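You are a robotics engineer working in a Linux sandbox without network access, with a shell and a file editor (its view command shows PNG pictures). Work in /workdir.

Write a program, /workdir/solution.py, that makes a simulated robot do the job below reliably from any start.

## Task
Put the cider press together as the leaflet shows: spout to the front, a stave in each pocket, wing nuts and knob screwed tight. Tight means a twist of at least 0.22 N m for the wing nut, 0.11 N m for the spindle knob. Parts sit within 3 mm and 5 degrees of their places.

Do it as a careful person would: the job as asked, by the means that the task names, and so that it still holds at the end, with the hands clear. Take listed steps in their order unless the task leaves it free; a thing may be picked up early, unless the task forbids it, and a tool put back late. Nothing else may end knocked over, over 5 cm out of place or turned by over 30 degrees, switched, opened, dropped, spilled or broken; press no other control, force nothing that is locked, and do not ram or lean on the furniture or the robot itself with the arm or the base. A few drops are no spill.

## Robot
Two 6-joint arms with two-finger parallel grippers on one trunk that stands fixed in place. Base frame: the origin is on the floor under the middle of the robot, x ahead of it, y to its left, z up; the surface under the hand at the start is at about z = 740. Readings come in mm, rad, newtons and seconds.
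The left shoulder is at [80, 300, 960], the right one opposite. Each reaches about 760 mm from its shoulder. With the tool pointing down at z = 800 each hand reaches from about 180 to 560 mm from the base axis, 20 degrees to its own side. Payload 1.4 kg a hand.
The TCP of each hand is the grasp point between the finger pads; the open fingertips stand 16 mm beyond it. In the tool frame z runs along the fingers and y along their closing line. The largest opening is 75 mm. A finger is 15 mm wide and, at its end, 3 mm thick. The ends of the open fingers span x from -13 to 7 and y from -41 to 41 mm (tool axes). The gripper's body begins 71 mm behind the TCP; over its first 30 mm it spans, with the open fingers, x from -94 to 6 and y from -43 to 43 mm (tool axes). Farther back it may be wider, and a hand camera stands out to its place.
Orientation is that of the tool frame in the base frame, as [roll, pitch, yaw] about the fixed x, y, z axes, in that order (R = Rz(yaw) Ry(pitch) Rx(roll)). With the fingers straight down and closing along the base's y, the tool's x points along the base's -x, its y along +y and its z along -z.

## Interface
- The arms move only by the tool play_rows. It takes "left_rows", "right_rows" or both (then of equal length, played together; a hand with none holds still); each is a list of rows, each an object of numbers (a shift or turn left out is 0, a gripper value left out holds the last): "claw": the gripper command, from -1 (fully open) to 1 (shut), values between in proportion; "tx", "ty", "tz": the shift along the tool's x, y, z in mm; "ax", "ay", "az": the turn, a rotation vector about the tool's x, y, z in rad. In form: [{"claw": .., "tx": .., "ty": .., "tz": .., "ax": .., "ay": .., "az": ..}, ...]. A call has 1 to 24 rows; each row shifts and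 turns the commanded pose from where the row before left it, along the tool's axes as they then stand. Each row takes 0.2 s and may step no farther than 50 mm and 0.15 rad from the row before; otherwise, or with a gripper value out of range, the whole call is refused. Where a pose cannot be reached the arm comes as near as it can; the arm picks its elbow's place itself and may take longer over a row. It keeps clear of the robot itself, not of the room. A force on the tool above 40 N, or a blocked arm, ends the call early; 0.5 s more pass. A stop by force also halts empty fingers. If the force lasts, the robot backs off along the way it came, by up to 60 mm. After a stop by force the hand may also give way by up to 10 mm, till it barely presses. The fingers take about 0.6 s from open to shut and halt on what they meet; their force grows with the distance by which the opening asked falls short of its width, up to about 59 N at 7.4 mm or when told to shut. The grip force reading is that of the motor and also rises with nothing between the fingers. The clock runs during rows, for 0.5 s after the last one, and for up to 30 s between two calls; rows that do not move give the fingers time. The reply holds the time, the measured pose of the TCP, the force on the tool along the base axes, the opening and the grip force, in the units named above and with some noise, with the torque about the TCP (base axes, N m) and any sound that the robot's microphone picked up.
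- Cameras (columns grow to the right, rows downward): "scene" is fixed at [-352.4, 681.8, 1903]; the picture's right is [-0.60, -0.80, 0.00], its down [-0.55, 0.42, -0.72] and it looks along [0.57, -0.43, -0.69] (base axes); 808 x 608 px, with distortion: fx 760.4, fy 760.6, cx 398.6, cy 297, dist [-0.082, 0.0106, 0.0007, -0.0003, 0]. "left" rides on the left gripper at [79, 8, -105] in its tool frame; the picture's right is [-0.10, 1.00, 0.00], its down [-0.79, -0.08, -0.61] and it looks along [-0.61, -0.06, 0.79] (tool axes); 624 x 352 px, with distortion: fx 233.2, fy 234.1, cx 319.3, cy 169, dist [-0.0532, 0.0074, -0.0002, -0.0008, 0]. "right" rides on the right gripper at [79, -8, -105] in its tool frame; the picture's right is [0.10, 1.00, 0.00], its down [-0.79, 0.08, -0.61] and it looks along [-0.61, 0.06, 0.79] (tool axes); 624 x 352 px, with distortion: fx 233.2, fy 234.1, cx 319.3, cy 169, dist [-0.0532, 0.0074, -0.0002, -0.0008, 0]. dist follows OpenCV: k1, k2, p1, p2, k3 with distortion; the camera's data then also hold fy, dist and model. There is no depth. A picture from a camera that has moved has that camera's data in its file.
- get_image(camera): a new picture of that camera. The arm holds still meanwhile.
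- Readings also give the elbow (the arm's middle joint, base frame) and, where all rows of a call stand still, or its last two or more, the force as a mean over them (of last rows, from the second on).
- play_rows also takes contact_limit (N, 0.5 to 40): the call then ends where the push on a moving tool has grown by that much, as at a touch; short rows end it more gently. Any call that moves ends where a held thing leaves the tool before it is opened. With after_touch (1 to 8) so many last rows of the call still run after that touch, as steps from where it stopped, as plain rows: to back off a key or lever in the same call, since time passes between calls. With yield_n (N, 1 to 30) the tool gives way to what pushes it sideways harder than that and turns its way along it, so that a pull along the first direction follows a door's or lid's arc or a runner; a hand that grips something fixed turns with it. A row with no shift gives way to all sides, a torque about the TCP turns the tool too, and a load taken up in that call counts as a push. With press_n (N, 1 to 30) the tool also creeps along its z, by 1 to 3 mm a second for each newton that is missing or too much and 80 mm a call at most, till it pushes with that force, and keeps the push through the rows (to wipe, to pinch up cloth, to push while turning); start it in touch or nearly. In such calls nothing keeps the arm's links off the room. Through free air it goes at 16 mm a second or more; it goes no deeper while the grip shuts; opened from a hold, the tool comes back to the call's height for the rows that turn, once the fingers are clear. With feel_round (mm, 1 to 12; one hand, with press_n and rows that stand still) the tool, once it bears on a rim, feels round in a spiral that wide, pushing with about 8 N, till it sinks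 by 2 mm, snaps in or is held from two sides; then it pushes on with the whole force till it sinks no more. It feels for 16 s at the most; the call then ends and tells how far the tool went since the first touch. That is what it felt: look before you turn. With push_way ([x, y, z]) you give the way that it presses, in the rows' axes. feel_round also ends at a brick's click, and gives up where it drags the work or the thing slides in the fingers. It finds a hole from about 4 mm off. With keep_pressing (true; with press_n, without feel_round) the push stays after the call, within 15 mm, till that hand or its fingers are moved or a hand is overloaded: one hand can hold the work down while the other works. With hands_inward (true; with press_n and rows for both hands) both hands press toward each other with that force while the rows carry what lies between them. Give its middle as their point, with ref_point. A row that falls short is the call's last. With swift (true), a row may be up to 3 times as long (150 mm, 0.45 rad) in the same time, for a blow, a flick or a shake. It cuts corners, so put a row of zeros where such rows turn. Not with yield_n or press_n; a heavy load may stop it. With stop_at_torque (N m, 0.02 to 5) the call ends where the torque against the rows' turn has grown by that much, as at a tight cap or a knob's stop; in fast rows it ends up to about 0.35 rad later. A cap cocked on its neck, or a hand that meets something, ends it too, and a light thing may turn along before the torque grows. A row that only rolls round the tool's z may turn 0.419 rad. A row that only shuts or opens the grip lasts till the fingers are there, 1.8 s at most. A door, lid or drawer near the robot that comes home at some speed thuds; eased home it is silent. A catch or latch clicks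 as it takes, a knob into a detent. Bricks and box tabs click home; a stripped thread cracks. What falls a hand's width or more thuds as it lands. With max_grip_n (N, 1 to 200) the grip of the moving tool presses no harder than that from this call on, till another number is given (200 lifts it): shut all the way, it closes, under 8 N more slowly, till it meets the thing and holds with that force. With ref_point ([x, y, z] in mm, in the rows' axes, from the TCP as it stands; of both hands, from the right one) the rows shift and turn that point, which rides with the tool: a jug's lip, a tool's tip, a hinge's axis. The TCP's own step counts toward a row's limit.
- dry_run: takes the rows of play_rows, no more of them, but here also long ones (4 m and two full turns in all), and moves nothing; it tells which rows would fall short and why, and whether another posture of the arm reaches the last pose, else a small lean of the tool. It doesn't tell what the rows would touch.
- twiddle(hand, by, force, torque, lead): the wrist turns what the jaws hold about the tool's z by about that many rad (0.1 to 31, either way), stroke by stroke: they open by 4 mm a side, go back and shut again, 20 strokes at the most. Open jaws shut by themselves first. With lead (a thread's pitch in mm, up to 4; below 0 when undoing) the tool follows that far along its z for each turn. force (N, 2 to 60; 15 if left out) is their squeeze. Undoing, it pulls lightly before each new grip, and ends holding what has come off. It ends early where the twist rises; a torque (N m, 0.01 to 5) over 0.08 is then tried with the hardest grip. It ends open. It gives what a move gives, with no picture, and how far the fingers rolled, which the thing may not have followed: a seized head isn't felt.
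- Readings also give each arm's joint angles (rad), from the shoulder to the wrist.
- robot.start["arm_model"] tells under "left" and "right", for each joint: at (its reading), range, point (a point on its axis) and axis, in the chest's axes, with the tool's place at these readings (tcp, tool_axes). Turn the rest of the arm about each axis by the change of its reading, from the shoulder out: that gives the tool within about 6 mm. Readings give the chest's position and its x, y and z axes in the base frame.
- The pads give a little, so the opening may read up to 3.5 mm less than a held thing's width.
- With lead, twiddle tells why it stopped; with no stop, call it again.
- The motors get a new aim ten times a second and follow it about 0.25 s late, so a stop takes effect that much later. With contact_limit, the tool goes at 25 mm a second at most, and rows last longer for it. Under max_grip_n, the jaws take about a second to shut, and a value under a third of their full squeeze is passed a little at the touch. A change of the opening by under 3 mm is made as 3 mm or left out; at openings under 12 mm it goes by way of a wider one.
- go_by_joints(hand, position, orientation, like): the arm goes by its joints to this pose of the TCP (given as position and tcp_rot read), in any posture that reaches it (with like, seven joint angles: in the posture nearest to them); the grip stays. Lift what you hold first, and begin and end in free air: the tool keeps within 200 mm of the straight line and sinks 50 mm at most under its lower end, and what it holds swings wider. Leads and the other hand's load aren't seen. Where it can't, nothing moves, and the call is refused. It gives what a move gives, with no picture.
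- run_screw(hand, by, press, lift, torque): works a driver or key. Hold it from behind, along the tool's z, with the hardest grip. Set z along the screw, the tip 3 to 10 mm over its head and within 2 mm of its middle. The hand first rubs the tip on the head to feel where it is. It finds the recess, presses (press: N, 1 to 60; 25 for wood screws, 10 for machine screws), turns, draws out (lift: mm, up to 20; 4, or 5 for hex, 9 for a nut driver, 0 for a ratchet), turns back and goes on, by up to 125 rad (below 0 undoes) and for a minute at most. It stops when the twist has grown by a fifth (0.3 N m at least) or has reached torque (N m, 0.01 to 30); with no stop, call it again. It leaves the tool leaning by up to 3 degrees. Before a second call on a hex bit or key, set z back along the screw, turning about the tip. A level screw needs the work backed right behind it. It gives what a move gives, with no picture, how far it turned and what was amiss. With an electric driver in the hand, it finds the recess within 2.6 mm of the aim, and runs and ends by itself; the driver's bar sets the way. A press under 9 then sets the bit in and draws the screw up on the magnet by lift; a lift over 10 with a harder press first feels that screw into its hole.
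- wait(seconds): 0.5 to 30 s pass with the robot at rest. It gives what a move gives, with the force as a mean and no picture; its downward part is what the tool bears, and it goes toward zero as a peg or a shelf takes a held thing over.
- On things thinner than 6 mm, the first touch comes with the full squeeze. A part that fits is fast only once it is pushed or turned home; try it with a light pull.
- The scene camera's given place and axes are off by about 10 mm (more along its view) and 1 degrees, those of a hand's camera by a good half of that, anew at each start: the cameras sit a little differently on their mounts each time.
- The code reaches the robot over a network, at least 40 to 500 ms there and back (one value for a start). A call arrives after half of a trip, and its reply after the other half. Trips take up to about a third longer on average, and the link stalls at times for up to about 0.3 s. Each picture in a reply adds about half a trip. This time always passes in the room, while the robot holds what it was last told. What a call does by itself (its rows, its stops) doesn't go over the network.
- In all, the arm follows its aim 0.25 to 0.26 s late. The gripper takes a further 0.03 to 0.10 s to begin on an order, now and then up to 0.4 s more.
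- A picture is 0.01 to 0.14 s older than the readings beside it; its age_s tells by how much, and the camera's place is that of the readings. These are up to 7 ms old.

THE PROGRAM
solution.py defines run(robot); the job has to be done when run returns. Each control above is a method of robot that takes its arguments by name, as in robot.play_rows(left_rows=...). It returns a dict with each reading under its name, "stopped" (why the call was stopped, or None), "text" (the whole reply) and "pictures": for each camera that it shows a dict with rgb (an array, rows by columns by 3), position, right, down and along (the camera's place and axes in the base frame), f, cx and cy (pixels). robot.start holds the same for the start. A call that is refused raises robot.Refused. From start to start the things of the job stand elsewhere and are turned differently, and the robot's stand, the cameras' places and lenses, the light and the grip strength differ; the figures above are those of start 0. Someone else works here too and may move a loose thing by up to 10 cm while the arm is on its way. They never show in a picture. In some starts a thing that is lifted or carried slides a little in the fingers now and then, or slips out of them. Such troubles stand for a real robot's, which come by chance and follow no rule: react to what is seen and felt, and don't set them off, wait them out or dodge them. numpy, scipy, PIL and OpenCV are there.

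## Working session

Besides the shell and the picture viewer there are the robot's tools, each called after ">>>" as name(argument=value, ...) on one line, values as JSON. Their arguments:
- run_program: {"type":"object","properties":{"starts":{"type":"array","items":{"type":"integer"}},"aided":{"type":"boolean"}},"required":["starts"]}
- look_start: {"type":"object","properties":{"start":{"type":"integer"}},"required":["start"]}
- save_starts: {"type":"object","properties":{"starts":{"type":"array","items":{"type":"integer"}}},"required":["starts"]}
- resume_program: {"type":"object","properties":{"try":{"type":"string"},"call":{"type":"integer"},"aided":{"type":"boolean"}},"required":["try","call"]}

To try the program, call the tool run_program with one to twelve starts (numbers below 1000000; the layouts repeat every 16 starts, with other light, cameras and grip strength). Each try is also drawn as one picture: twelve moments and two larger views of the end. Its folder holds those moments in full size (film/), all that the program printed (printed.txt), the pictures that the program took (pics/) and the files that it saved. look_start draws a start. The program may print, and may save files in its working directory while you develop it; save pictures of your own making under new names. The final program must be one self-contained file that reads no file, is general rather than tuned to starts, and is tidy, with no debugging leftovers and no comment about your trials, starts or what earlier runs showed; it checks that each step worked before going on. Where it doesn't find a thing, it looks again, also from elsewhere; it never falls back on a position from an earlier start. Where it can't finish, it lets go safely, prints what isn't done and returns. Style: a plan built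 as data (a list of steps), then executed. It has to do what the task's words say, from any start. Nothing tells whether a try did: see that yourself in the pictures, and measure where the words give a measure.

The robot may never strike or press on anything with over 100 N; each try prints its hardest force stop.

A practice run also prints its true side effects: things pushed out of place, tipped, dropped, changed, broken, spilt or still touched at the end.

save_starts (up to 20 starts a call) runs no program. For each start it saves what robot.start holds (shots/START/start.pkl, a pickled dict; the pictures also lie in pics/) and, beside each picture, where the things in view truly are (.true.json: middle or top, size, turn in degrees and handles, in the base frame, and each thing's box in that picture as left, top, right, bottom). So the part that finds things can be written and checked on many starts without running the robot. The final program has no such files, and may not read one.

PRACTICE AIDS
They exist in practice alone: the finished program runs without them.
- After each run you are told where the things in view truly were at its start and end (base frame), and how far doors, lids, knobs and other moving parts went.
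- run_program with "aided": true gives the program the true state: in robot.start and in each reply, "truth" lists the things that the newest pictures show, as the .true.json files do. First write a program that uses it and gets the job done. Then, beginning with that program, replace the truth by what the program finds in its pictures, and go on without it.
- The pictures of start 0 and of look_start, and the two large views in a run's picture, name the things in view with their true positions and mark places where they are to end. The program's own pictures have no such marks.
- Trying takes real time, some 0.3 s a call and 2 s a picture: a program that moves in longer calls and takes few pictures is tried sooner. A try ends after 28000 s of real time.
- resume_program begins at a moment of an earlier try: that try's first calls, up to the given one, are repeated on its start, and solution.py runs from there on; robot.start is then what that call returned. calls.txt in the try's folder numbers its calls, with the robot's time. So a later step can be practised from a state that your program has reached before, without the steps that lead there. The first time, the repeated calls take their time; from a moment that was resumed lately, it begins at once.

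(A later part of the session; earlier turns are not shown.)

```bash
cd /workdir; cat src/d_vision.py src/e_parts.py
```

```text
# ---------------------------------------------------------------- pictures and edge fitting


class Picture:
    """A picture with its lens and its colour gradients."""

    def __init__(self, data):
        self.rgb = np.asarray(data["rgb"], np.float32)
        self.focal = np.array([data["f"], data.get("fy", data["f"])])
        self.centre = np.array([data["cx"], data["cy"]])
        self.dist = np.array(data.get("dist", np.zeros(5)), float)
        self.size = np.array(self.rgb.shape[1::-1])
        smooth = cv2.GaussianBlur(self.rgb, (0, 0), 0.6)
        self.slopes = [cv2.Scharr(smooth, cv2.CV_32F, 1 - k, k) / 32 for k in (0, 1)]
        self.edge_maps = {}

    def edges(self, level):
        """How strong an edge of each of eight directions runs near each pixel; each level is twice as blurred."""
        if level not in self.edge_maps:
            if level:
                maps = [cv2.GaussianBlur(m, (0, 0), 0.6 * 2 ** level) for m in self.edges(level - 1)]
            else:
                (gx, gy), total = self.slopes, np.ones((1, 3))
                xx, xy, yy = (cv2.transform(product, total) for product in (gx * gx, gx * gy, gy * gy))
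                size, slant = np.minimum(np.sqrt(xx + yy), 12), np.arctan2(2 * xy, xx - yy)
                maps = [size * (np.maximum(np.cos(slant - k * PI / 4), 0) ** 2 - 0.1) for k in range(8)]
            self.edge_maps[level] = np.array(maps)
        return self.edge_maps[level]

    def project(self, points):
        """Pixels of points in the camera's frame; those behind it land far outside."""
        flat = np.clip(points[..., :2] / np.maximum(points[..., 2:], 1e-3), -2.2, 2.2)
        x, y = flat[..., 0], flat[..., 1]
        k1, k2, p1, p2, k3 = self.dist
        r2 = x * x + y * y
        gain = 1 + r2 * (k1 + r2 * (k2 + r2 * k3))
        return np.stack([x * gain + 2 * p1 * x * y + p2 * (r2 + 2 * x * x),
                         y * gain + 2 * p2 * x * y + p1 * (r2 + 2 * y * y)], -1) * self.focal + self.centre

    def rays(self, pixels):
        lens = np.array([[self.focal[0], 0, self.centre[0]], [0, self.focal[1], self.centre[1]], [0, 0, 1]])
        flat = cv2.undistortPoints(np.array(pixels, float).reshape(-1, 1, 2), lens, self.dist)[:, 0]
        return np.c_[flat, np.ones(len(flat))]

    def shows(self, pixels, border=3):
        return ((pixels >= border) & (pixels <= self.size - 1 - border)).all(-1)


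def sample(image, pixels):
    """An image's values at pixels of any array shape; zero outside."""
    flat = pixels.reshape(-1, 2).astype(np.float32)
    grid = np.resize(flat, (len(flat) // 1024 + 1, 1024, 2))
    values = cv2.remap(image, grid, None, cv2.INTER_LINEAR)
    return values.reshape(-1, *image.shape[2:])[:len(flat)].reshape(pixels.shape[:-1] + image.shape[2:])


class Contour:
    """Points along the edges of a shape that a camera would see; pose is the shape's, in the camera's frame."""

    def __init__(self, picture, shape, pose, others=(), spacing=3.0):
        eye = inv(pose)[:3, 3]
        shown, outward = shape.outline(eye)
        ends = shape.points[shape.edges[shown]]
        seen = apply(pose, ends)
        size = np.linalg.norm(np.diff(picture.project(seen), axis=1)[:, 0], axis=1) / spacing
        count = np.clip(np.ceil(size), 1, 150).astype(int)
        edge = np.repeat(np.arange(len(shown)), count)
        part = (np.arange(len(edge)) - np.repeat(np.cumsum(count) - count, count) + 0.5) / count[edge]
        points = ends[edge, 0] + part[:, None] * (ends[edge, 1] - ends[edge, 0])
        weight = np.minimum(size / count, 1)[edge]
        self.whole = weight.sum()
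        seen = apply(pose, points)
        keep = np.flatnonzero(picture.shows(picture.project(seen)) & (seen[:, 2] > 20))
        keep = keep[~shape.hides(eye, points[keep])]
        self.unhidden = weight[keep].sum()
        for other, other_pose in others:
            back = inv(other_pose)
            keep = keep[~other.hides(back[:3, 3], apply(back, seen[keep]))]
        self.picture, self.edge, self.part = picture, shown[edge[keep]], part[keep]
        self.points, self.weight = points[keep], weight[keep]
        pixels = self.pixels(pose)
        along = unit(self.pixels(pose, 0.1 * unit(ends[:, 1] - ends[:, 0])[edge[keep]]) - pixels)
        self.normal = along[:, ::-1] * (1, -1)
        outward = outward[edge[keep]]
        self.rim = outward.any(1)
        self.normal[((self.pixels(pose, 0.1 * outward) - pixels) * self.normal).sum(1) < 0] *= -1

    def pixels(self, pose, offset=0.0):
        return self.picture.project(apply(pose, self.points + offset))

    def across(self, pose):
        """Where each point falls, measured across its edge."""
        return (self.pixels(pose) * self.normal).sum(1)

    def motion(self, pose):
        """How each point's pixel moves with the shape's pose (n by 2 by 6)."""
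        here = self.pixels(pose)
        by_shift = np.stack([self.pixels(pose, 0.01 * e) - here for e in np.eye(3)], 2) / 0.01
        return np.concatenate([by_shift, np.cross(self.points[:, None], by_shift)], 2)

    def slopes(self, pose):
        """The part of that motion which goes across each edge (n by 6)."""
        return (self.motion(pose) * self.normal[..., None]).sum(1)

    def strengths(self, pose, offsets):
        """How strong an edge of the right direction the picture has at each offset across each point."""
        spots = self.pixels(pose)[:, None] + offsets[:, None] * self.normal[:, None]
        along = self.normal[:, None, ::-1] * (1, -1)
        gx, gy = (sum(sample(s, spots + k * along) for k in (-1, 0, 1)) / 3 for s in self.picture.slopes)
        nx, ny = self.normal[:, 0, None, None], self.normal[:, 1, None, None]
        return np.linalg.norm(gx * nx + gy * ny, axis=2) - 0.5 * np.linalg.norm(gy * nx - gx * ny, axis=2)

    def candidates(self, pose, reach, most=4):
        """The clearest edges of the picture within reach of each point: their places across and their worth."""
        offsets = np.arange(-math.ceil(reach) - 0.5, math.ceil(reach) + 0.6, 0.5)
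        strength = self.strengths(pose, offsets)
        before, here, after = strength[:, :-2], strength[:, 1:-1], strength[:, 2:]
        peaks = np.where((here >= before) & (here > after) & (here > 2.0), here, 0)
        rows, best = np.arange(len(peaks))[:, None], np.argsort(-peaks, 1)[:, :most]
        fine = 0.25 * (after - before) / np.maximum(2 * here - before - after, 1e-6)
        peaks = peaks[rows, best]
        worth = np.sqrt(peaks / np.maximum(peaks[:, :1], 1e-6)) * np.minimum(peaks / 7, 1)
        return self.across(pose)[:, None] + offsets[1:-1][best] + np.clip(fine[rows, best], -0.3, 0.3), worth


class Fit:
    """A shape's pose fitted to one picture's edges, starting from a belief (pose and covariance)."""

    def __init__(self, picture, shape, prior, cov, others=(), start=None, reach=None):
        self.pose, self.prior = prior if start is None else start, prior
        self.info, self.support, self.seen, self.score = np.zeros((6, 6)), 0.0, 0.0, 0.0
        stiffness = np.linalg.inv(cov + spread(0.02, 0.01))
        for last in (False, True):
            self.contour = contour = Contour(picture, shape, self.pose, others)
            self.seen = contour.weight.sum()
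            if self.seen < 6:
                self.score = 0.0
                return
            slopes = contour.slopes(self.pose)
            doubt = np.sqrt(((slopes @ cov) * slopes).sum(1).mean())
            wide = 1.0 if last else min(max(doubt, 0.8), reach or 4.0)
            places, worth = contour.candidates(self.pose, 2.5 * wide + 1)
            weight = contour.weight / (0.35 ** 2 * (1 + self.seen / 60))
            slopes, fatter = np.c_[slopes, -1.0 * contour.rim], 0.0
            for width in np.geomspace(wide, 0.6, 5 if last else 8):
                miss = places + fatter * contour.rim[:, None] - contour.across(self.pose)[:, None]
                like = worth * np.exp(-0.5 * (miss / width) ** 2)
                share = like / (like.sum(1, keepdims=True) + 0.15) * weight[:, None]
                info = slopes.T @ (slopes * share.sum(1)[:, None])
                pull = slopes.T @ (share * miss).sum(1)
                info[6, 6] += 1 / 0.2 ** 2
                pull[6] -= fatter / 0.2 ** 2
                total = info.copy()
                total[:6, :6] += stiffness
                pull[:6] -= stiffness @ six_of(inv(prior) @ self.pose)
                change = np.linalg.solve(total, pull)
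                self.pose, fatter = self.pose @ step_of(change[:6]), fatter + change[6]
        self.info = info[:6, :6] - np.outer(info[:6, 6], info[:6, 6]) / info[6, 6]
        self.offset = six_of(inv(prior) @ self.pose)
        self.surprise = self.offset @ stiffness @ self.offset
        self.hits = (worth * np.exp(-0.5 * (miss / 0.8) ** 2)).max(1)
        self.support = self.hits @ contour.weight / self.seen
        self.score = (self.hits - 0.25) @ contour.weight / math.sqrt(1 + self.seen / 60) - 0.25 * self.surprise


def best_fit(picture, shape, prior, cov, others=(), tries=2400, keep=4):
    """The best fit; where the belief is loose, starts are drawn from it and narrowed down from coarse to fine."""
    best = Fit(picture, shape, prior, cov, others)
    contour = Contour(picture, shape, prior, others, 5.0)
    if len(contour.points) < 4:
        return best
    values, vectors = np.linalg.eigh(cov)
    root, random = vectors * np.sqrt(np.maximum(values, 0)), np.random.default_rng(0)
    some = random.permutation(len(contour.points))[:220]
    motion, pixels, weight = contour.motion(prior)[some] @ root, contour.pixels(prior)[some], contour.weight[some]
    direction = np.rint(np.arctan2(*contour.normal[some].T[::-1]) * 8 / PI).astype(int) % 8
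    values, vectors = np.linalg.eigh(np.einsum("nia,nib->ab", motion, motion) / (2 * len(some)))
    doubts = np.sqrt(np.maximum(values, 1e-6))
    if doubts[-1] < 1.0:
        return best
    draws, width = np.zeros((1, 6)), 1.3 * doubts[-1]
    while width > 0.5:
        fresh = random.normal(size=(tries, 6)) * np.minimum(width / doubts, 1.3 if len(draws) == 1 else 0.5)
        draws = np.r_[draws, draws[np.arange(tries) % len(draws)] + fresh]
        spots = np.rint(pixels + np.tensordot(draws @ vectors.T, motion, (1, 2))).astype(int)
        columns, rows = np.clip(spots, 0, picture.size - 1).T
        level = int(np.clip(math.log2(width / 1.4), 0, 3))
        rating = weight @ (picture.edges(level)[direction[:, None], rows, columns] * picture.shows(spots).T)
        rating = rating / max(rating.max(), 1e-6) - 0.004 * (draws ** 2).sum(1)
        chosen = []
        for _ in range(min(int(6 * width) + keep, 60)):
            chosen.append(rating.argmax())
            rating[np.linalg.norm((draws - draws[chosen[-1]]) * doubts, axis=1) < max(width / 3, 1.2)] = -np.inf
        draws, width = draws[chosen], width / 2
    for draw in draws[:keep]:
        fit = Fit(picture, shape, prior, cov, others, prior @ step_of(root @ vectors @ draw), 1.5)
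        best = fit if fit.score > best.score else best
    return best
# ---------------------------------------------------------------- the parts

POST_Y, POST_TOP, BASE_TOP, SPINDLE_TOP = 102.0, 215.7, 24.8, 102.4
POCKET_ANGLES = degrees(0, 320, 40)


def base_shape():
    pieces, marks, solids = [block((-79.4, 79.4), (-127.2, 127.2), (0, 24.4), "oak")], [], []
    for side in (-1, 1):
        pieces.append(lathe([(7.9, 24.4), (7.9, 173.7), (5.9, 175.7), (4.8, 175.7), (4.8, POST_TOP)], "steel",
                            shift(0, side * POST_Y), 20))
        marks += [line for x in (-64.1, 64.1) for line in circle(4.5, shift(x, side * 111.5, 24.4), 10)]
        solids += [ring(0, 8, 24, 176, side * POST_Y), ring(0, 5, 176, 216, side * POST_Y)]
    return Shape(pieces, marks, solids + [box((-80, 80), (-128, 128), (0, BASE_TOP))])


def pan_shape():
    """The spout points toward -x."""
    pieces = [tube(76.95, 79.95, 0, 23.3, "red", n=54, notch=8 / 77), prism(polygon(24, 77.5), 0.5, 3.2, "red"),
              prism(polygon(9, 50.3), 3.2, 21, "red"), block((-103.8, -77), (-11, 11), (0, 3.2), "red")]
    near, far = apply(turn(2, -20 * DEG), [(50.3, 16.45, 0), (61.3, 16.45, 0)])[:, :2]
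    for angle in POCKET_ANGLES:
        pieces.append(block((61.5, 64.75), (-10.85, 10.85), (3.2, 21), "red", turn(2, angle)))
        pieces.append(prism([near, far, far * (1, -1), near * (1, -1)], 3.2, 21, "red", turn(2, angle + 20 * DEG)))
    pieces += [block((-16.9, 16.9), (77, 117.9), (11.7, 21), "red", turn(2, angle)) for angle in (0, PI)]
    pieces += [block((-103.8, -78), ys, (0, 14.8), "red") for ys in ((8, 11), (-11, -8))]
    marks = circle(9, shift(0, POST_Y, 21)) + circle(9, shift(0, -POST_Y, 21))
    return Shape(pieces, marks, [ring(77, 80, 0, 24), ring(0, 80, 0, 4), ring(0, 65, 0, 21),
                                 box((-17, 17), (80, 118), (12, 21)), box((-17, 17), (-118, -80), (12, 21)),
                                 box((-104, -80), (-11, 11), (0, 15))])


def yoke_shape():
    pieces = [block((-16.8, 16.8), (-122, 122), (18.1, 43.6), "oak"), prism(polygon(6, 13.4), 43.6, 52, "brass"),
              lathe([(7.2, 0), (7.2, 76.5), (11, 76.5), (11, 78.5), (3.7, 78.5), (3.7, SPINDLE_TOP)], "steel", n=16),
              block((-4.8, 4.8), (-4.8, 4.8), (78.5, 93.2), "steel")]
    marks = [line for y in (-POST_Y, POST_Y) for z in (18.1, 43.6) for line in circle(5.5, shift(0, y, z), 14)]
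    return Shape(pieces, marks, [box((-17, 17), (-122, 122), (18, 44)), ring(0, 13.4, 44, 52), ring(0, 7.2, 0, 77),
                                 ring(0, 11, 76.5, 79), ring(0, 5, 79, SPINDLE_TOP)])


def wheel_shape():
    pieces = [lathe([(48 + 5.75 * math.cos(a), 5.5 + 5.75 * math.sin(a)) for a in degrees(0, 330, 30)], "green",
                    n=40, hollow=True), tube(5.5 * 2 ** 0.5, 11.85 * 2 ** 0.5, 0, 13, "green", turn(2, PI / 4), 4)]
    pieces += [block((11.85, 48), (-3.5, 3.5), (2.2, 8.5), "green", turn(2, a)) for a in degrees(0, 270, 90)]
    return Shape(pieces, (), [ring(42.5, 53.5, 0, 11), box((-12, 12), (-12, 12), (0, 13)),
                              box((-45, 45), (-3.5, 3.5), (2, 8.5)), box((-3.5, 3.5), (-45, 45), (2, 8.5))])


def nut_shape():
    wing = [(7.5, 0), (22.6, 12.8), (22, 21), (15, 21.8), (7.5, 9.4)]
    pieces = [prism(wing, -1.8, 1.8, "brass", turn(2, angle) @ turn(0, PI / 2)) for angle in (0, PI)]
    return Shape(pieces + [tube(5.25, 9.4, 0, 10, "brass", n=20)], (),
                 [ring(0, 9.4, 0, 10), box((9, 22.6), (-1.8, 1.8), (4, 22)), box((-22.6, -9), (-1.8, 1.8), (4, 22))])


def leaflet_shape():
    board = block((0, 3), (-205, 205), (0, 296), "paper", turn(1, 30 * DEG))
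    steps = [box((0.577 * z, 185), (-207, 207), (z, z + 32)) for z in range(0, 256, 32)]
    return Shape([board, block((3, 185), (-205, 205), (0, 2), "paper")], (), steps)


SHAPES = {
    "base": base_shape(), "pan": pan_shape(), "yoke": yoke_shape(), "wheel": wheel_shape(), "nut": nut_shape(),
    "stave": Shape([block((-4.6, 4.6), (-15.6, 15.6), (0, 99.8), "oak")], (), [box((-5, 5), (-16, 16), (0, 100))]),
    "hoop": Shape([lathe([(64, 0), (67, 0), (67, 20.4), (53.3, 20.4), (53.3, 17.4), (64, 17.4)], "steel", n=54,
                         hollow=True)], (), [ring(64, 67, 0, 20.4), ring(53.3, 67, 17.4, 20.4)]),
    "plate": Shape([lathe([(47, 0), (47, 15.4), (14.8, 15.4), (14.8, 99.3)], "oak", n=36)],
                   circle(10.7, shift(0, 0, 99.3)), [ring(0, 47, 0, 16), ring(0, 15, 0, 100)]),
    "washer": Shape([tube(5.5, 12.5, 0, 1.9, "steel", n=24)], (), [ring(0, 12.5, 0, 2)]),
    "knob": Shape([lathe([(13, 0)] + [(13 * math.cos(a), 13 + 9.5 * math.sin(a)) for a in degrees(0, 84, 14)],
                         "black", n=20)], (), [ring(0, 13, 0, 22.5)]),
    "rack": boxes("pine", ((-59.7, 59.7), (-84.8, 84.8), (0, 25.5))),
    "rest": boxes("pine", ((-17.8, 17.8), (-50, 50), (0, 5.4)), ((-15.9, 15.9), (22.2, 29.8), (5.4, 13.6)),
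                  ((-15.9, 15.9), (-29.8, -22.2), (5.4, 13.6))),
    "cradle": boxes("pine", ((-23.8, 23.8), (-50.3, 50.3), (0, 5.4)), ((-23.8, 23.8), (50.3, 69.9), (0, 27.3)),
                    ((-23.8, 23.8), (-69.9, -50.3), (0, 27.3))),
    "leaflet": leaflet_shape()}

STAVES = tuple(f"stave {k + 1}" for k in range(9))
WASHERS, NUTS = ("washer 1", "washer 2"), ("nut 1", "nut 2")
# What the rack and the washers' rest hold, and where.
CONTENTS = {
    "rack": dict(zip(STAVES, [stand(-33, y, 6, PI / 2) for y in range(-68, 69, 34)]
                     + [stand(33, y, 6, PI / 2) for y in range(-51, 52, 34)])),
    "rest": dict(zip(WASHERS, (shift(0, -26, 14), shift(0, 26, 14))))}


def kind_of(name):
    return name.split()[0]


def shape_of(name):
    return SHAPES[kind_of(name)]
```

```bash
cd /workdir; cat src/f_belief.py src/g_colour.py src/h_sight.py
```

```text
# ---------------------------------------------------------------- what is believed to be where

# An arm's errors: joint offsets, sag of joints 2 to 5 per N m, play of joints 1 and 5, shift and lean of its foot.
ERROR_MEAN = np.r_[np.zeros(6), np.array([0.03, 0.03, 0.45, 0.45, -0.08, -0.05]) * DEG, 0, 0, 0, 0, -0.5 * DEG]
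ERROR_DOUBT = np.r_[np.array([1, 1.3, 1.3, 2.5, 2.5, 2.5, 0.04, 0.08, 0.25, 0.3, 0.06, 0.05]) * DEG,
                    20, 20, 20, 0.7 * DEG, 0.7 * DEG]
LINK_WEIGHTS = ((1, (0, 0, 130), 14.7), (2, (-55, 0, 130), 9.8), (3, (0, 0, 40), 3.9), (4, (0, 0, 20), 3.9),
                (5, (10, 0, 75), 6.9))
UNEXPLAINED = spread(0.55, 0.14)
FIT_FLOOR, FIT_TRUST = spread(0.12, 0.12), 0.2


class Belief:
    """A Kalman filter over the arms' errors and a tree of poses: hands, cameras and things.

    Each pose is kept in its parent's frame, with its error as a small step in its own axes.
    """

    def __init__(self):
        self.cov, self.slots = np.zeros((0, 0)), {}
        self.local, self.parent, self.tools = {}, {}, {}
        self.errors = {hand: ERROR_MEAN.copy() for hand in HANDS}
        self.play = {hand: np.zeros(6) for hand in HANDS}
        self.load = dict.fromkeys(HANDS, 0.0)
        self.joints, self.opening = {}, {}
        self.table, self.table_tints = np.array([(200.0, 900.0), (-600.0, 700.0)]), {}

    def begin(self, reply, scene):
        for hand in HANDS:
            self.grow(hand + " errors", np.diag(ERROR_DOUBT ** 2))
            self.add(hand, None, np.eye(4), UNEXPLAINED)
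            self.add(hand + " camera", hand, camera_mount(hand), spread((3, 3.3, 7), 0.35))
            self.joints[hand] = joints_for(hand, tool_read(reply, hand))
        self.read(reply)
        for hand in HANDS:
            self.pin(hand, None, tool_read(reply, hand), spread(3, 1000))
        axes, _, back = np.linalg.svd(np.c_[scene["right"], scene["down"], scene["along"]])
        self.add("scene camera", None, frame(axes @ back, scene["position"]), spread((8, 8, 16), 0.9))

    def grow(self, name, cov):
        old = len(self.cov)
        self.slots.setdefault(name, slice(old, old + len(cov)))
        self.cov = np.pad(self.cov, (0, max(0, self.slots[name].stop - old)))
        self.cov[self.slots[name]] = self.cov[:, self.slots[name]] = 0
        self.cov[self.slots[name], self.slots[name]] = cov

    def add(self, name, parent, local, cov):
        self.grow(name, cov)
        self.parent[name], self.local[name] = parent, local

    def forget(self, name):
        for child in self.children(name):
            self.hang(child, None)
        self.local.pop(name, None)
        self.parent.pop(name, None)

    def things(self):
        return [name for name in self.local if kind_of(name) in SHAPES]

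    def children(self, parent):
        return [name for name in self.things() if self.parent[name] == parent]

    def read(self, reply):
        """Take in the readings; the farther an arm went, the less of its unexplained error is left."""
        for hand in HANDS:
            joints, slot = joints_for(hand, tool_read(reply, hand)), self.slots[hand]
            went = joints - self.joints[hand]
            kept = math.exp(-length(went) / 0.25 - 0.15 * min(length(went) / 0.008, 1))
            self.local[hand] = step_of(six_of(self.local[hand]) * kept)
            self.cov[slot] *= kept
            self.cov[:, slot] *= kept
            self.cov[slot, slot] += (1 - kept ** 2) * UNEXPLAINED
            self.play[hand] = np.clip(self.play[hand] + went / (0.1 * DEG), -1, 1)
            self.joints[hand], self.opening[hand] = joints, reply[hand + "_grip_width"]
        self.tools = {}

    def joint_terms(self, hand, joints):
        """How the first twelve errors turn the joints (6 by 12)."""
        frames = links(hand, joints)
        twists, torques = joint_twists(frames), np.zeros(6)
        for link, centre, weight in LINK_WEIGHTS + ((5, WRIST_TO_TCP, self.load[hand]),):
            x, y, _ = apply(frames[link], centre)
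            torques[:link + 1] += weight / 1000 * (x * twists[4] - y * twists[3] - twists[2])[:link + 1]
        return np.c_[np.eye(6), np.diag(torques)[:, 1:5], np.diag(self.play[hand])[:, [0, 4]]]

    def foot(self, hand):
        errors, at = self.errors[hand], shift(*shoulder(hand))
        return at @ step_of(np.r_[errors[12:], 0]) @ inv(at)

    def arm(self, hand):
        """The true frames of an arm's links and tool, and how the tool moves with the arm's errors."""
        if hand not in self.tools:
            terms, foot = self.joint_terms(hand, self.joints[hand]), self.foot(hand)
            frames = [foot @ f for f in links(hand, self.joints[hand] + terms @ self.errors[hand][:12])]
            self.tools[hand] = frames, np.c_[joint_twists(frames) @ terms, adjoint(shift(*shoulder(hand)))[:, :5]]
        return self.tools[hand]

    def joints_to_read(self, hand, poses):
        """Roughly what the joints read when the tool truly is at a pose, or at each of many."""
        terms = self.joint_terms(hand, self.joints[hand])
        return joints_for(hand, inv(self.foot(hand)) @ poses @ inv(self.local[hand])) - terms @ self.errors[hand][:12]

    def links_at(self, hand, joints):
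        """Roughly the true frames of the links at other readings."""
        terms, foot = self.joint_terms(hand, self.joints[hand]), self.foot(hand)
        return [foot @ f for f in links(hand, joints + terms @ self.errors[hand][:12])]

    def reading_for(self, hand, pose):
        """What the tool reads when it truly is at a pose."""
        true = joints_for(hand, inv(self.foot(hand)) @ pose @ inv(self.local[hand]))
        joints = true - self.errors[hand][:6]
        return links(hand, true - self.joint_terms(hand, joints) @ self.errors[hand][:12])[-1]

    def pose(self, name):
        if name is None:
            return np.eye(4)
        return (self.arm(name)[0][-1] if name in HANDS else self.pose(self.parent[name])) @ self.local[name]

    def slopes(self, name):
        """How a pose moves, as a twist in the base frame, with each number of the state."""
        if name is None:
            return np.zeros((6, len(self.cov)))
        out = self.slopes(self.parent[name])
        out[:, self.slots[name]] += adjoint(self.pose(name))
        if name in HANDS:
            out[:, self.slots[name + " errors"]] = self.arm(name)[1]
        return out

    def relation(self, name, origin):
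        """A pose in the frame of another, how it moves with the state, and its covariance."""
        pose = self.pose(name)
        slopes = adjoint(inv(pose)) @ (self.slopes(name) - self.slopes(origin))
        return inv(self.pose(origin)) @ pose, slopes, slopes @ self.cov @ slopes.T

    def learn(self, slopes, info, pull):
        """The Kalman update, for a measurement given by its information and its pull."""
        gain = self.cov @ slopes.T @ np.linalg.inv(np.eye(6) + info @ slopes @ self.cov @ slopes.T)
        change = gain @ pull
        self.cov -= gain @ info @ slopes @ self.cov
        self.cov = (self.cov + self.cov.T) / 2
        for name in self.local:
            self.local[name] = self.local[name] @ step_of(change[self.slots[name]])
        for hand in HANDS:
            if hand in self.local:
                self.errors[hand] += change[self.slots[hand + " errors"]]
        self.tools = {}

    def pin(self, name, origin, measured, cov):
        """Learn that a pose, in the frame of another, is about as given."""
        pose, slopes, _ = self.relation(name, origin)
        info = np.linalg.inv(cov)
        self.learn(slopes, info, info @ six_of(inv(pose) @ measured))

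    def accept(self, fit, slopes, cov):
        floor = FIT_TRUST * np.linalg.inv(np.eye(6) + FIT_TRUST * fit.info @ FIT_FLOOR)
        pull = (fit.info + np.linalg.inv(cov + spread(0.02, 0.01))) @ fit.offset
        self.learn(slopes, floor @ fit.info, floor @ pull)

    def hang(self, name, parent):
        """From now on a thing rides with another parent."""
        pose, slopes, cov = self.relation(name, parent)
        slot, row = self.slots[name], slopes @ self.cov
        self.cov[slot], self.cov[:, slot] = row, row.T
        self.cov[slot, slot] = cov
        self.parent[name], self.local[name] = parent, pose

    def loosen(self, name, cov, axes=None):
        """A thing may have moved in its parent's frame; cov is in its own axes, or in those of the pose given."""
        if axes is not None:
            into = adjoint(inv(self.pose(name)) @ axes)
            cov = into @ cov @ into.T
        self.cov[self.slots[name], self.slots[name]] += cov

    def shapes(self, camera=None):
        """Every thing and every piece of the robot with its pose, as a camera would see them."""
        out = {name: (shape_of(name), self.pose(name)) for name in self.things()}
        out["trunk"] = TRUNK, np.eye(4)
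        for hand in HANDS:
            own = camera == hand + " camera"
            out[hand] = gripper_shape(round(self.opening[hand]), 1.0 if own else 2.0), self.pose(hand)
            if not own:
                out.update({(hand, link): (shape, self.arm(hand)[0][link]) for link, shape in LIMBS.items()})
        back = inv(self.pose(camera))
        return {name: (shape, back @ pose) for name, (shape, pose) in out.items()}
# ---------------------------------------------------------------- colours

# Each stuff's tints beside those of the table top: their mean, their scatter and their correlations.
COLOURS = {
    "table": ((-0.0, -0.0, 0.0), (0.01, 0.012, 0.11), (-0.06, -0.21, 0.21)),
    "paper": ((-0.023, 0.094, 0.226), (0.027, 0.027, 0.178), (-0.69, -0.52, 0.63)),
    "red": ((0.88, 0.043, -1.296), (0.224, 0.043, 0.509), (-0.18, -0.76, 0.24)),
    "green": ((-0.3, -0.121, -0.729), (0.071, 0.035, 0.166), (0.51, 0.11, 0.42)),
    "oak": ((0.245, -0.292, -0.451), (0.045, 0.064, 0.25), (-0.78, -0.52, 0.53)),
    "pine": ((0.126, -0.189, -0.335), (0.03, 0.044, 0.278), (-0.77, -0.54, 0.37)),
    "brass": ((0.162, -0.518, -0.469), (0.057, 0.217, 0.254), (-0.86, -0.66, 0.57)),
    "steel": ((-0.034, 0.083, -0.143), (0.028, 0.048, 0.246), (-0.82, -0.61, 0.78)),
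    "black": ((-0.015, 0.065, -1.141), (0.026, 0.063, 0.241), (-0.7, -0.21, 0.14))}
STUFFS = tuple(COLOURS)
ALIKE = {"oak": ("pine", 0.4), "pine": ("oak", 0.4), "steel": ("paper", 0.7), "paper": ("steel", 0.7),
         "brass": ("pine", 0.3), "black": ("steel", 0.3)}


def tints(rgb):
    """Red and blue against green, and brightness, as logarithms."""
    logs = np.log(np.asarray(rgb, np.float32) + 8)
    return np.stack([logs[..., 0] - logs[..., 1], logs[..., 2] - logs[..., 1], logs[..., 1]], -1)


def stuff_chances(tint):
    """For each stuff, how likely each pixel shows it."""
    like = {}
    for name, (mean, scatter, (a, b, c)) in COLOURS.items():
        root = np.linalg.cholesky(np.array([[1, a, b], [a, 1, c], [b, c, 1]]) * np.outer(scatter, scatter))
        white = np.linalg.inv(root)
        far = cv2.transform(cv2.transform(tint, np.c_[white, -white @ mean]) ** 2, np.ones((1, 3)))
        like[name] = (1 + far / 4) ** -3.5 / float(np.linalg.det(root))
    total = sum(like.values())
    return np.array([(like[name] + (like[ALIKE[name][0]] * ALIKE[name][1] if name in ALIKE else 0)) / total
                     for name in STUFFS])


def paint(picture, items, corner=(0, 0), size=None):
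    """What shapes, each with its pose in the camera's frame, put into each pixel: a stuff's number, or -1."""
    canvas, faces = np.full((picture.size if size is None else size)[::-1], -1, np.int16), []
    for shape, pose in items:
        points, eye = apply(pose, shape.points), inv(pose)[:3, 3]
        pixels = np.rint((picture.project(points) - corner) * 8).astype(np.int32)
        sights = eye - shape.face_middles
        far = np.linalg.norm(sights, axis=1)
        faces += [(far[k], pixels[shape.faces[k]], STUFFS.index(shape.stuffs[k]))
                  for k in np.flatnonzero((sights * shape.face_normals).sum(1) > 0)
                  if points[shape.faces[k], 2].min() > 5]
    for _, corners, stuff in sorted(faces, key=lambda face: -face[0]):
        cv2.fillConvexPoly(canvas, corners, stuff, cv2.LINE_8, 3)
    return canvas
# ---------------------------------------------------------------- seeing and finding things

FLAT = spread((12, 12, 0.15), (0.1, 0.1, 12))
# How things may lie: their pose over the spot they rest on, the period of their yaw, and the doubt about the pose.
RESTS = {kind: [(np.eye(4), period * DEG, FLAT)] for kind, period in dict(
    base=0, pan=360, wheel=90, hoop=0, plate=0, knob=0, nut=180, rack=360, rest=180, cradle=180, stave=180,
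    washer=0).items()}
RESTS["leaflet"] = [(np.eye(4), 0, spread((12, 12, 2), (0.5, 1, 12)))]
RESTS["nut"].append((shift(0, 5, 9.4) @ turn(0, PI / 2), 2 * PI, spread((12, 2, 12), (30, 12, 30))))
RESTS["yoke"] = [(shift(z=4), PI, spread((12, 12, 6), (8, 3, 12))),
                 (shift(-31, 0, 24) @ turn(1, PI / 2), 2 * PI, spread((10, 12, 12), (12, 6, 6)))]
# These stand about square to the robot.
SQUARE_YAWS = {"base": degrees(-10, 10, 10), "leaflet": degrees(-24, 24, 6)}


@functools.lru_cache(None)
def sought_shape(kind):
    """A thing as it is sought: with what it holds, and the leaflet with the bare table at its foot."""
    pieces = list(SHAPES[kind].pieces)
    for name, pose in CONTENTS.get(kind, {}).items():
        pieces += [(apply(pose, points), faces, stuff) for points, faces, stuff in shape_of(name).pieces]
    if kind == "leaflet":
        pieces.append(block((-45, -2), (-205, 205), (-1, 0), "table"))
    return Shape(pieces, SHAPES[kind].marks)


class View:
    """A picture from one camera, by which the belief is corrected and in which things are sought."""

    def __init__(self, belief, camera, data):
        self.belief, self.camera, self.picture, self.fits = belief, camera + " camera", Picture(data), {}
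        self.robot = [item for name, item in belief.shapes(self.camera).items() if name not in belief.things()]

    def others(self, *names):
        back = inv(self.belief.pose(self.camera))
        return self.robot + [(shape_of(name), back @ self.belief.pose(name))
                             for name in self.belief.things() if name not in names]

    def fit_mount(self, hand):
        """Learn where the camera sits from its own wide open gripper."""
        pose, slopes, cov = self.belief.relation(hand, self.camera)
        fit = best_fit(self.picture, gripper_wire(hand), pose, cov, tries=8000, keep=6)
        if fit.support > 0.6:
            self.belief.accept(fit, slopes, cov)
        return fit.support > 0.6

    def match(self, name, least=0.45, reach=None):
        """Fit one thing near where it is believed to be, and learn from the fit if it holds."""
        pose, slopes, cov = self.belief.relation(name, self.camera)
        if reach:
            fit = Fit(self.picture, shape_of(name), pose, cov, self.others(name), reach=reach)
        else:
            fit = best_fit(self.picture, shape_of(name), pose, cov, self.others(name))
        fit.good = fit.seen >= 8 and fit.support > least + 1.5 / fit.seen and fit.surprise < 30
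        if fit.good:
            self.belief.accept(fit, slopes, cov)
        self.fits[name] = fit
        return fit.good

    def size_of(self, name):
        """How large a thing stands in the picture, in pixels."""
        points = apply(inv(self.belief.pose(self.camera)) @ self.belief.pose(name), shape_of(name).cloud())
        pixels = self.picture.project(points)
        pixels = pixels[self.picture.shows(pixels) & (points[:, 2] > 20)]
        return length(np.ptp(pixels, axis=0)) if len(pixels) else 0.0

    def correct(self, wanted=(), skip=(), most=4):
        """Match the largest of the things in view, and then the wanted ones."""
        sizes = {name: self.size_of(name) for name in self.belief.things()
                 if name not in (*wanted, *skip, "leaflet")}
        for name in sorted(sizes, key=sizes.get, reverse=True)[:most + 3]:
            if most and sizes[name] > 25:
                most -= self.match(name)
        for name in wanted:
            self.match(name)

    def ground(self, area, height, step):
        """A level grid over an area: its points, their pixels, and which of them the picture shows."""
        grid = np.stack(np.meshgrid(*(np.arange(*span, step) for span in area), [height], indexing="ij"), -1)[:, :, 0]
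        points = apply(inv(self.belief.pose(self.camera)), grid)
        pixels = self.picture.project(points)
        return grid, pixels, self.picture.shows(pixels) & (points[..., 2] > 20)

    def hidden(self):
        return cv2.dilate((paint(self.picture, self.robot) >= 0).astype(np.uint8), np.ones((5, 5))) > 0

    def tint(self):
        """Each pixel's tints beside those of the table top around it."""
        tint = tints(cv2.GaussianBlur(self.picture.rgb, (0, 0), 0.6))
        _, pixels, shown = self.ground(self.belief.table * 0.8 + self.belief.table.mean(1)[:, None] * 0.2, TABLE, 4)
        columns, rows = pixels[shown].astype(int).T
        if self.camera not in self.belief.table_tints:
            seen = tint[rows, columns][~self.hidden[rows, columns]]
            middle = np.median(seen, 0)
            self.belief.table_tints[self.camera] = np.median(seen[np.abs(seen - middle)[:, :2].max(1) < 0.06], 0)
        tint -= self.belief.table_tints[self.camera]
        bare = np.zeros(tint.shape[:2], np.float32)
        bare[rows, columns] = 1
        small, local = tint[::6, ::6], 0
        bare = (cv2.dilate(bare, np.ones((9, 9))) * ~self.hidden)[::6, ::6]
        for width in (16, 8):
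            weight = (bare * np.exp(-0.5 * (((small - local) / np.float32((0.025, 0.03, 0.25))) ** 2).sum(2)))[..., None]
            local = (cv2.GaussianBlur(small * weight, (0, 0), width) + 0.01 * local) / (
                cv2.GaussianBlur(weight, (0, 0), width)[..., None] + 0.01)
        return tint - cv2.resize(local, self.picture.size)

    def chances(self):
        return stuff_chances(self.tint)

    def find_table(self):
        """Learn how far the table top reaches."""
        grid, pixels, shown = self.ground(((100, 1300), (-1000, 1100)), TABLE, 10)
        top = cv2.morphologyEx(((sample(self.chances[0], pixels) > 0.5) & shown).astype(np.uint8), cv2.MORPH_OPEN,
                               np.ones((4, 4)))
        _, labels, stats, _ = cv2.connectedComponentsWithStats(top)
        inner = np.unique(labels[(np.abs(grid[..., :2] - (550, 50)) < (200, 450)).all(2)])
        points = grid[np.isin(labels, inner[inner > 0])]
        self.belief.table = np.percentile(points[:, :2], (0.3, 99.7), axis=0).T

    def over_table(self):
        """Which pixels have the table top behind them and no piece of the robot in front."""
        camera, (width, height) = self.belief.pose(self.camera), self.picture.size
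        rays = self.picture.rays(np.mgrid[1.5:height:4, 1.5:width:4][::-1].transpose(1, 2, 0)) @ camera[:3, :3].T
        spots = camera[:2, 3] + rays[:, :2] * ((TABLE - camera[2, 3]) / np.minimum(rays[:, 2], -1e-3))[:, None]
        inside = (np.abs(spots - self.belief.table.mean(1)) < np.ptp(self.belief.table, axis=1) / 2).all(1)
        inside = cv2.resize(inside.reshape(len(np.arange(1.5, height, 4)), -1).astype(np.uint8), (width, height))
        return (inside > 0) & ~self.hidden

    def evidence(self, *names):
        """For each stuff, how much each pixel speaks for a further thing of it; and which pixels lie open."""
        known = paint(self.picture, self.others(*names)[len(self.robot):])
        known = cv2.dilate(known, np.ones((3, 3)))
        explained = np.take_along_axis(self.chances, np.maximum(known, 0)[None], 0)
        speaks = np.where(known >= 0, np.maximum(self.chances - explained, 0),
                          1.5 * self.chances - 0.5 * self.chances[0] - 0.5)
        return (speaks * self.over_table).astype(np.float32), (known < 0) & self.over_table

    def slide(self, shape, pose, evidence, reach):
        """The best level shift of a pose by colour, within reach: its worth, the pose, and the open pixels on it."""
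        speaks, free = evidence
        camera = self.belief.pose(self.camera)
        seen = inv(camera) @ pose
        middle = apply(seen, shape.middle)
        margin = math.ceil(reach * self.picture.focal[0] / max(middle[2], 50))
        pixels = self.picture.project(apply(seen, shape.points))
        low = np.clip(pixels.min(0), -margin, self.picture.size).astype(int)
        size = np.clip(pixels.max(0) + 2, 0, self.picture.size + margin).astype(int) - low
        if size.min() < 2:
            return -np.inf, pose, 0, 0
        canvas = paint(self.picture, [(shape, seen)], low, size)
        cut = np.float32([[1, 0, margin - low[0]], [0, 1, margin - low[1]]])
        worth = np.zeros((2 * margin + 1,) * 2)
        for stuff in set(map(STUFFS.index, shape.stuffs)):
            window = cv2.warpAffine(speaks[stuff], cut, size + 2 * margin, flags=cv2.INTER_NEAREST)
            worth += cv2.matchTemplate(window, (canvas == stuff).astype(np.float32), cv2.TM_CCORR)
        best = np.array(np.unravel_index(worth.argmax(), worth.shape)[::-1])
        cut[:, 2] -= best
        open_ = cv2.warpAffine(free.astype(np.uint8), cut, size, flags=cv2.INTER_NEAREST)[canvas >= 0].sum()
        ray = camera[:3, :3] @ self.picture.rays(self.picture.project(middle) + best - margin)[0]
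        was = apply(pose, shape.middle)
        now = camera[:3, 3] + ray * (was[2] - camera[2, 3]) / min(ray[2], -0.05)
        return worth.max(), shift(*(now - was)) @ pose, open_, (canvas >= 0).sum()

    def spots(self, shape, evidence, area, height, most):
        """Where in an area the most of a shape's colours lie."""
        step = shape.radius / 8
        grid, pixels, shown = self.ground(area, height, step)
        main = STUFFS.index(shape.stuffs[0])
        mass = cv2.GaussianBlur(np.maximum(sample(evidence[0][main], pixels), 0) * shown, (0, 0), 3.5)
        out = []
        while len(out) < most and mass.max() > 0.03:
            out.append(grid.reshape(-1, 3)[mass.argmax()])
            mass[np.linalg.norm(grid - out[-1], axis=2) < shape.radius] = 0
        return out

    def seek(self, name, area=None, floor=TABLE):
        """Search the picture for a thing by its colours and edges; if it is found, the belief takes it in."""
        kind, belief = kind_of(name), self.belief
        shape, group = sought_shape(kind), (name, *CONTENTS.get(kind, ()))
        evidence, rough = self.evidence(*group), []
        for spot in self.spots(shape, evidence, belief.table if area is None else area, floor + shape.middle[2] / 2, 4):
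            for rest, period, doubt in RESTS[kind]:
                for yaw in SQUARE_YAWS.get(kind, np.arange(0, period - 0.01, 12 * DEG) if period else [0]):
                    pose = stand(0, 0, floor, yaw) @ rest
                    pose[:2, 3] += spot[:2] - apply(pose, shape.middle)[:2]
                    rough.append((*self.slide(shape, pose, evidence, 0.7 * shape.radius + 5)[:2], doubt))
        best, back = None, inv(belief.pose(self.camera))
        others, tried = self.others(*group), []
        for _, pose, doubt in sorted(rough, key=lambda item: -item[0]):
            if len(tried) < 5 and all(far > 10 or angle > 0.1 for far, angle in (gap(pose, p) for p in tried)):
                tried.append(pose)
                pose = self.slide(shape, pose, evidence, 0.2 * shape.radius)[1]
                fit = best_fit(self.picture, shape, back @ pose, doubt * 0.25, others, 1500, 2)
                pose = inv(back) @ fit.pose
                worth, _, open_, whole = self.slide(shape, pose, evidence, 0)
                if best is None or worth * fit.support > best[0]:
                    best = worth * fit.support, worth / max(open_, 0.45 * whole, 1), fit.support, pose, doubt, open_ / max(whole, 1), fit.seen
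        self.last = best
        if best is None or best[1] < 0.3 or best[2] < 0.45 or best[1] + best[2] < 1.0:
            return False
        belief.add(name, None, best[3], best[4])
        belief.loosen(name, spread((200, 200, 0), 0), frame(np.eye(3), best[3][:3, 3]))
        for child, pose in CONTENTS.get(kind, {}).items():
            belief.add(child, name, pose, spread((0.6, 0.6, 0.3), (0.5, 0.5, 1)))
        for member in group:
            self.match(member, 0.35, 1.2)
        return True
```

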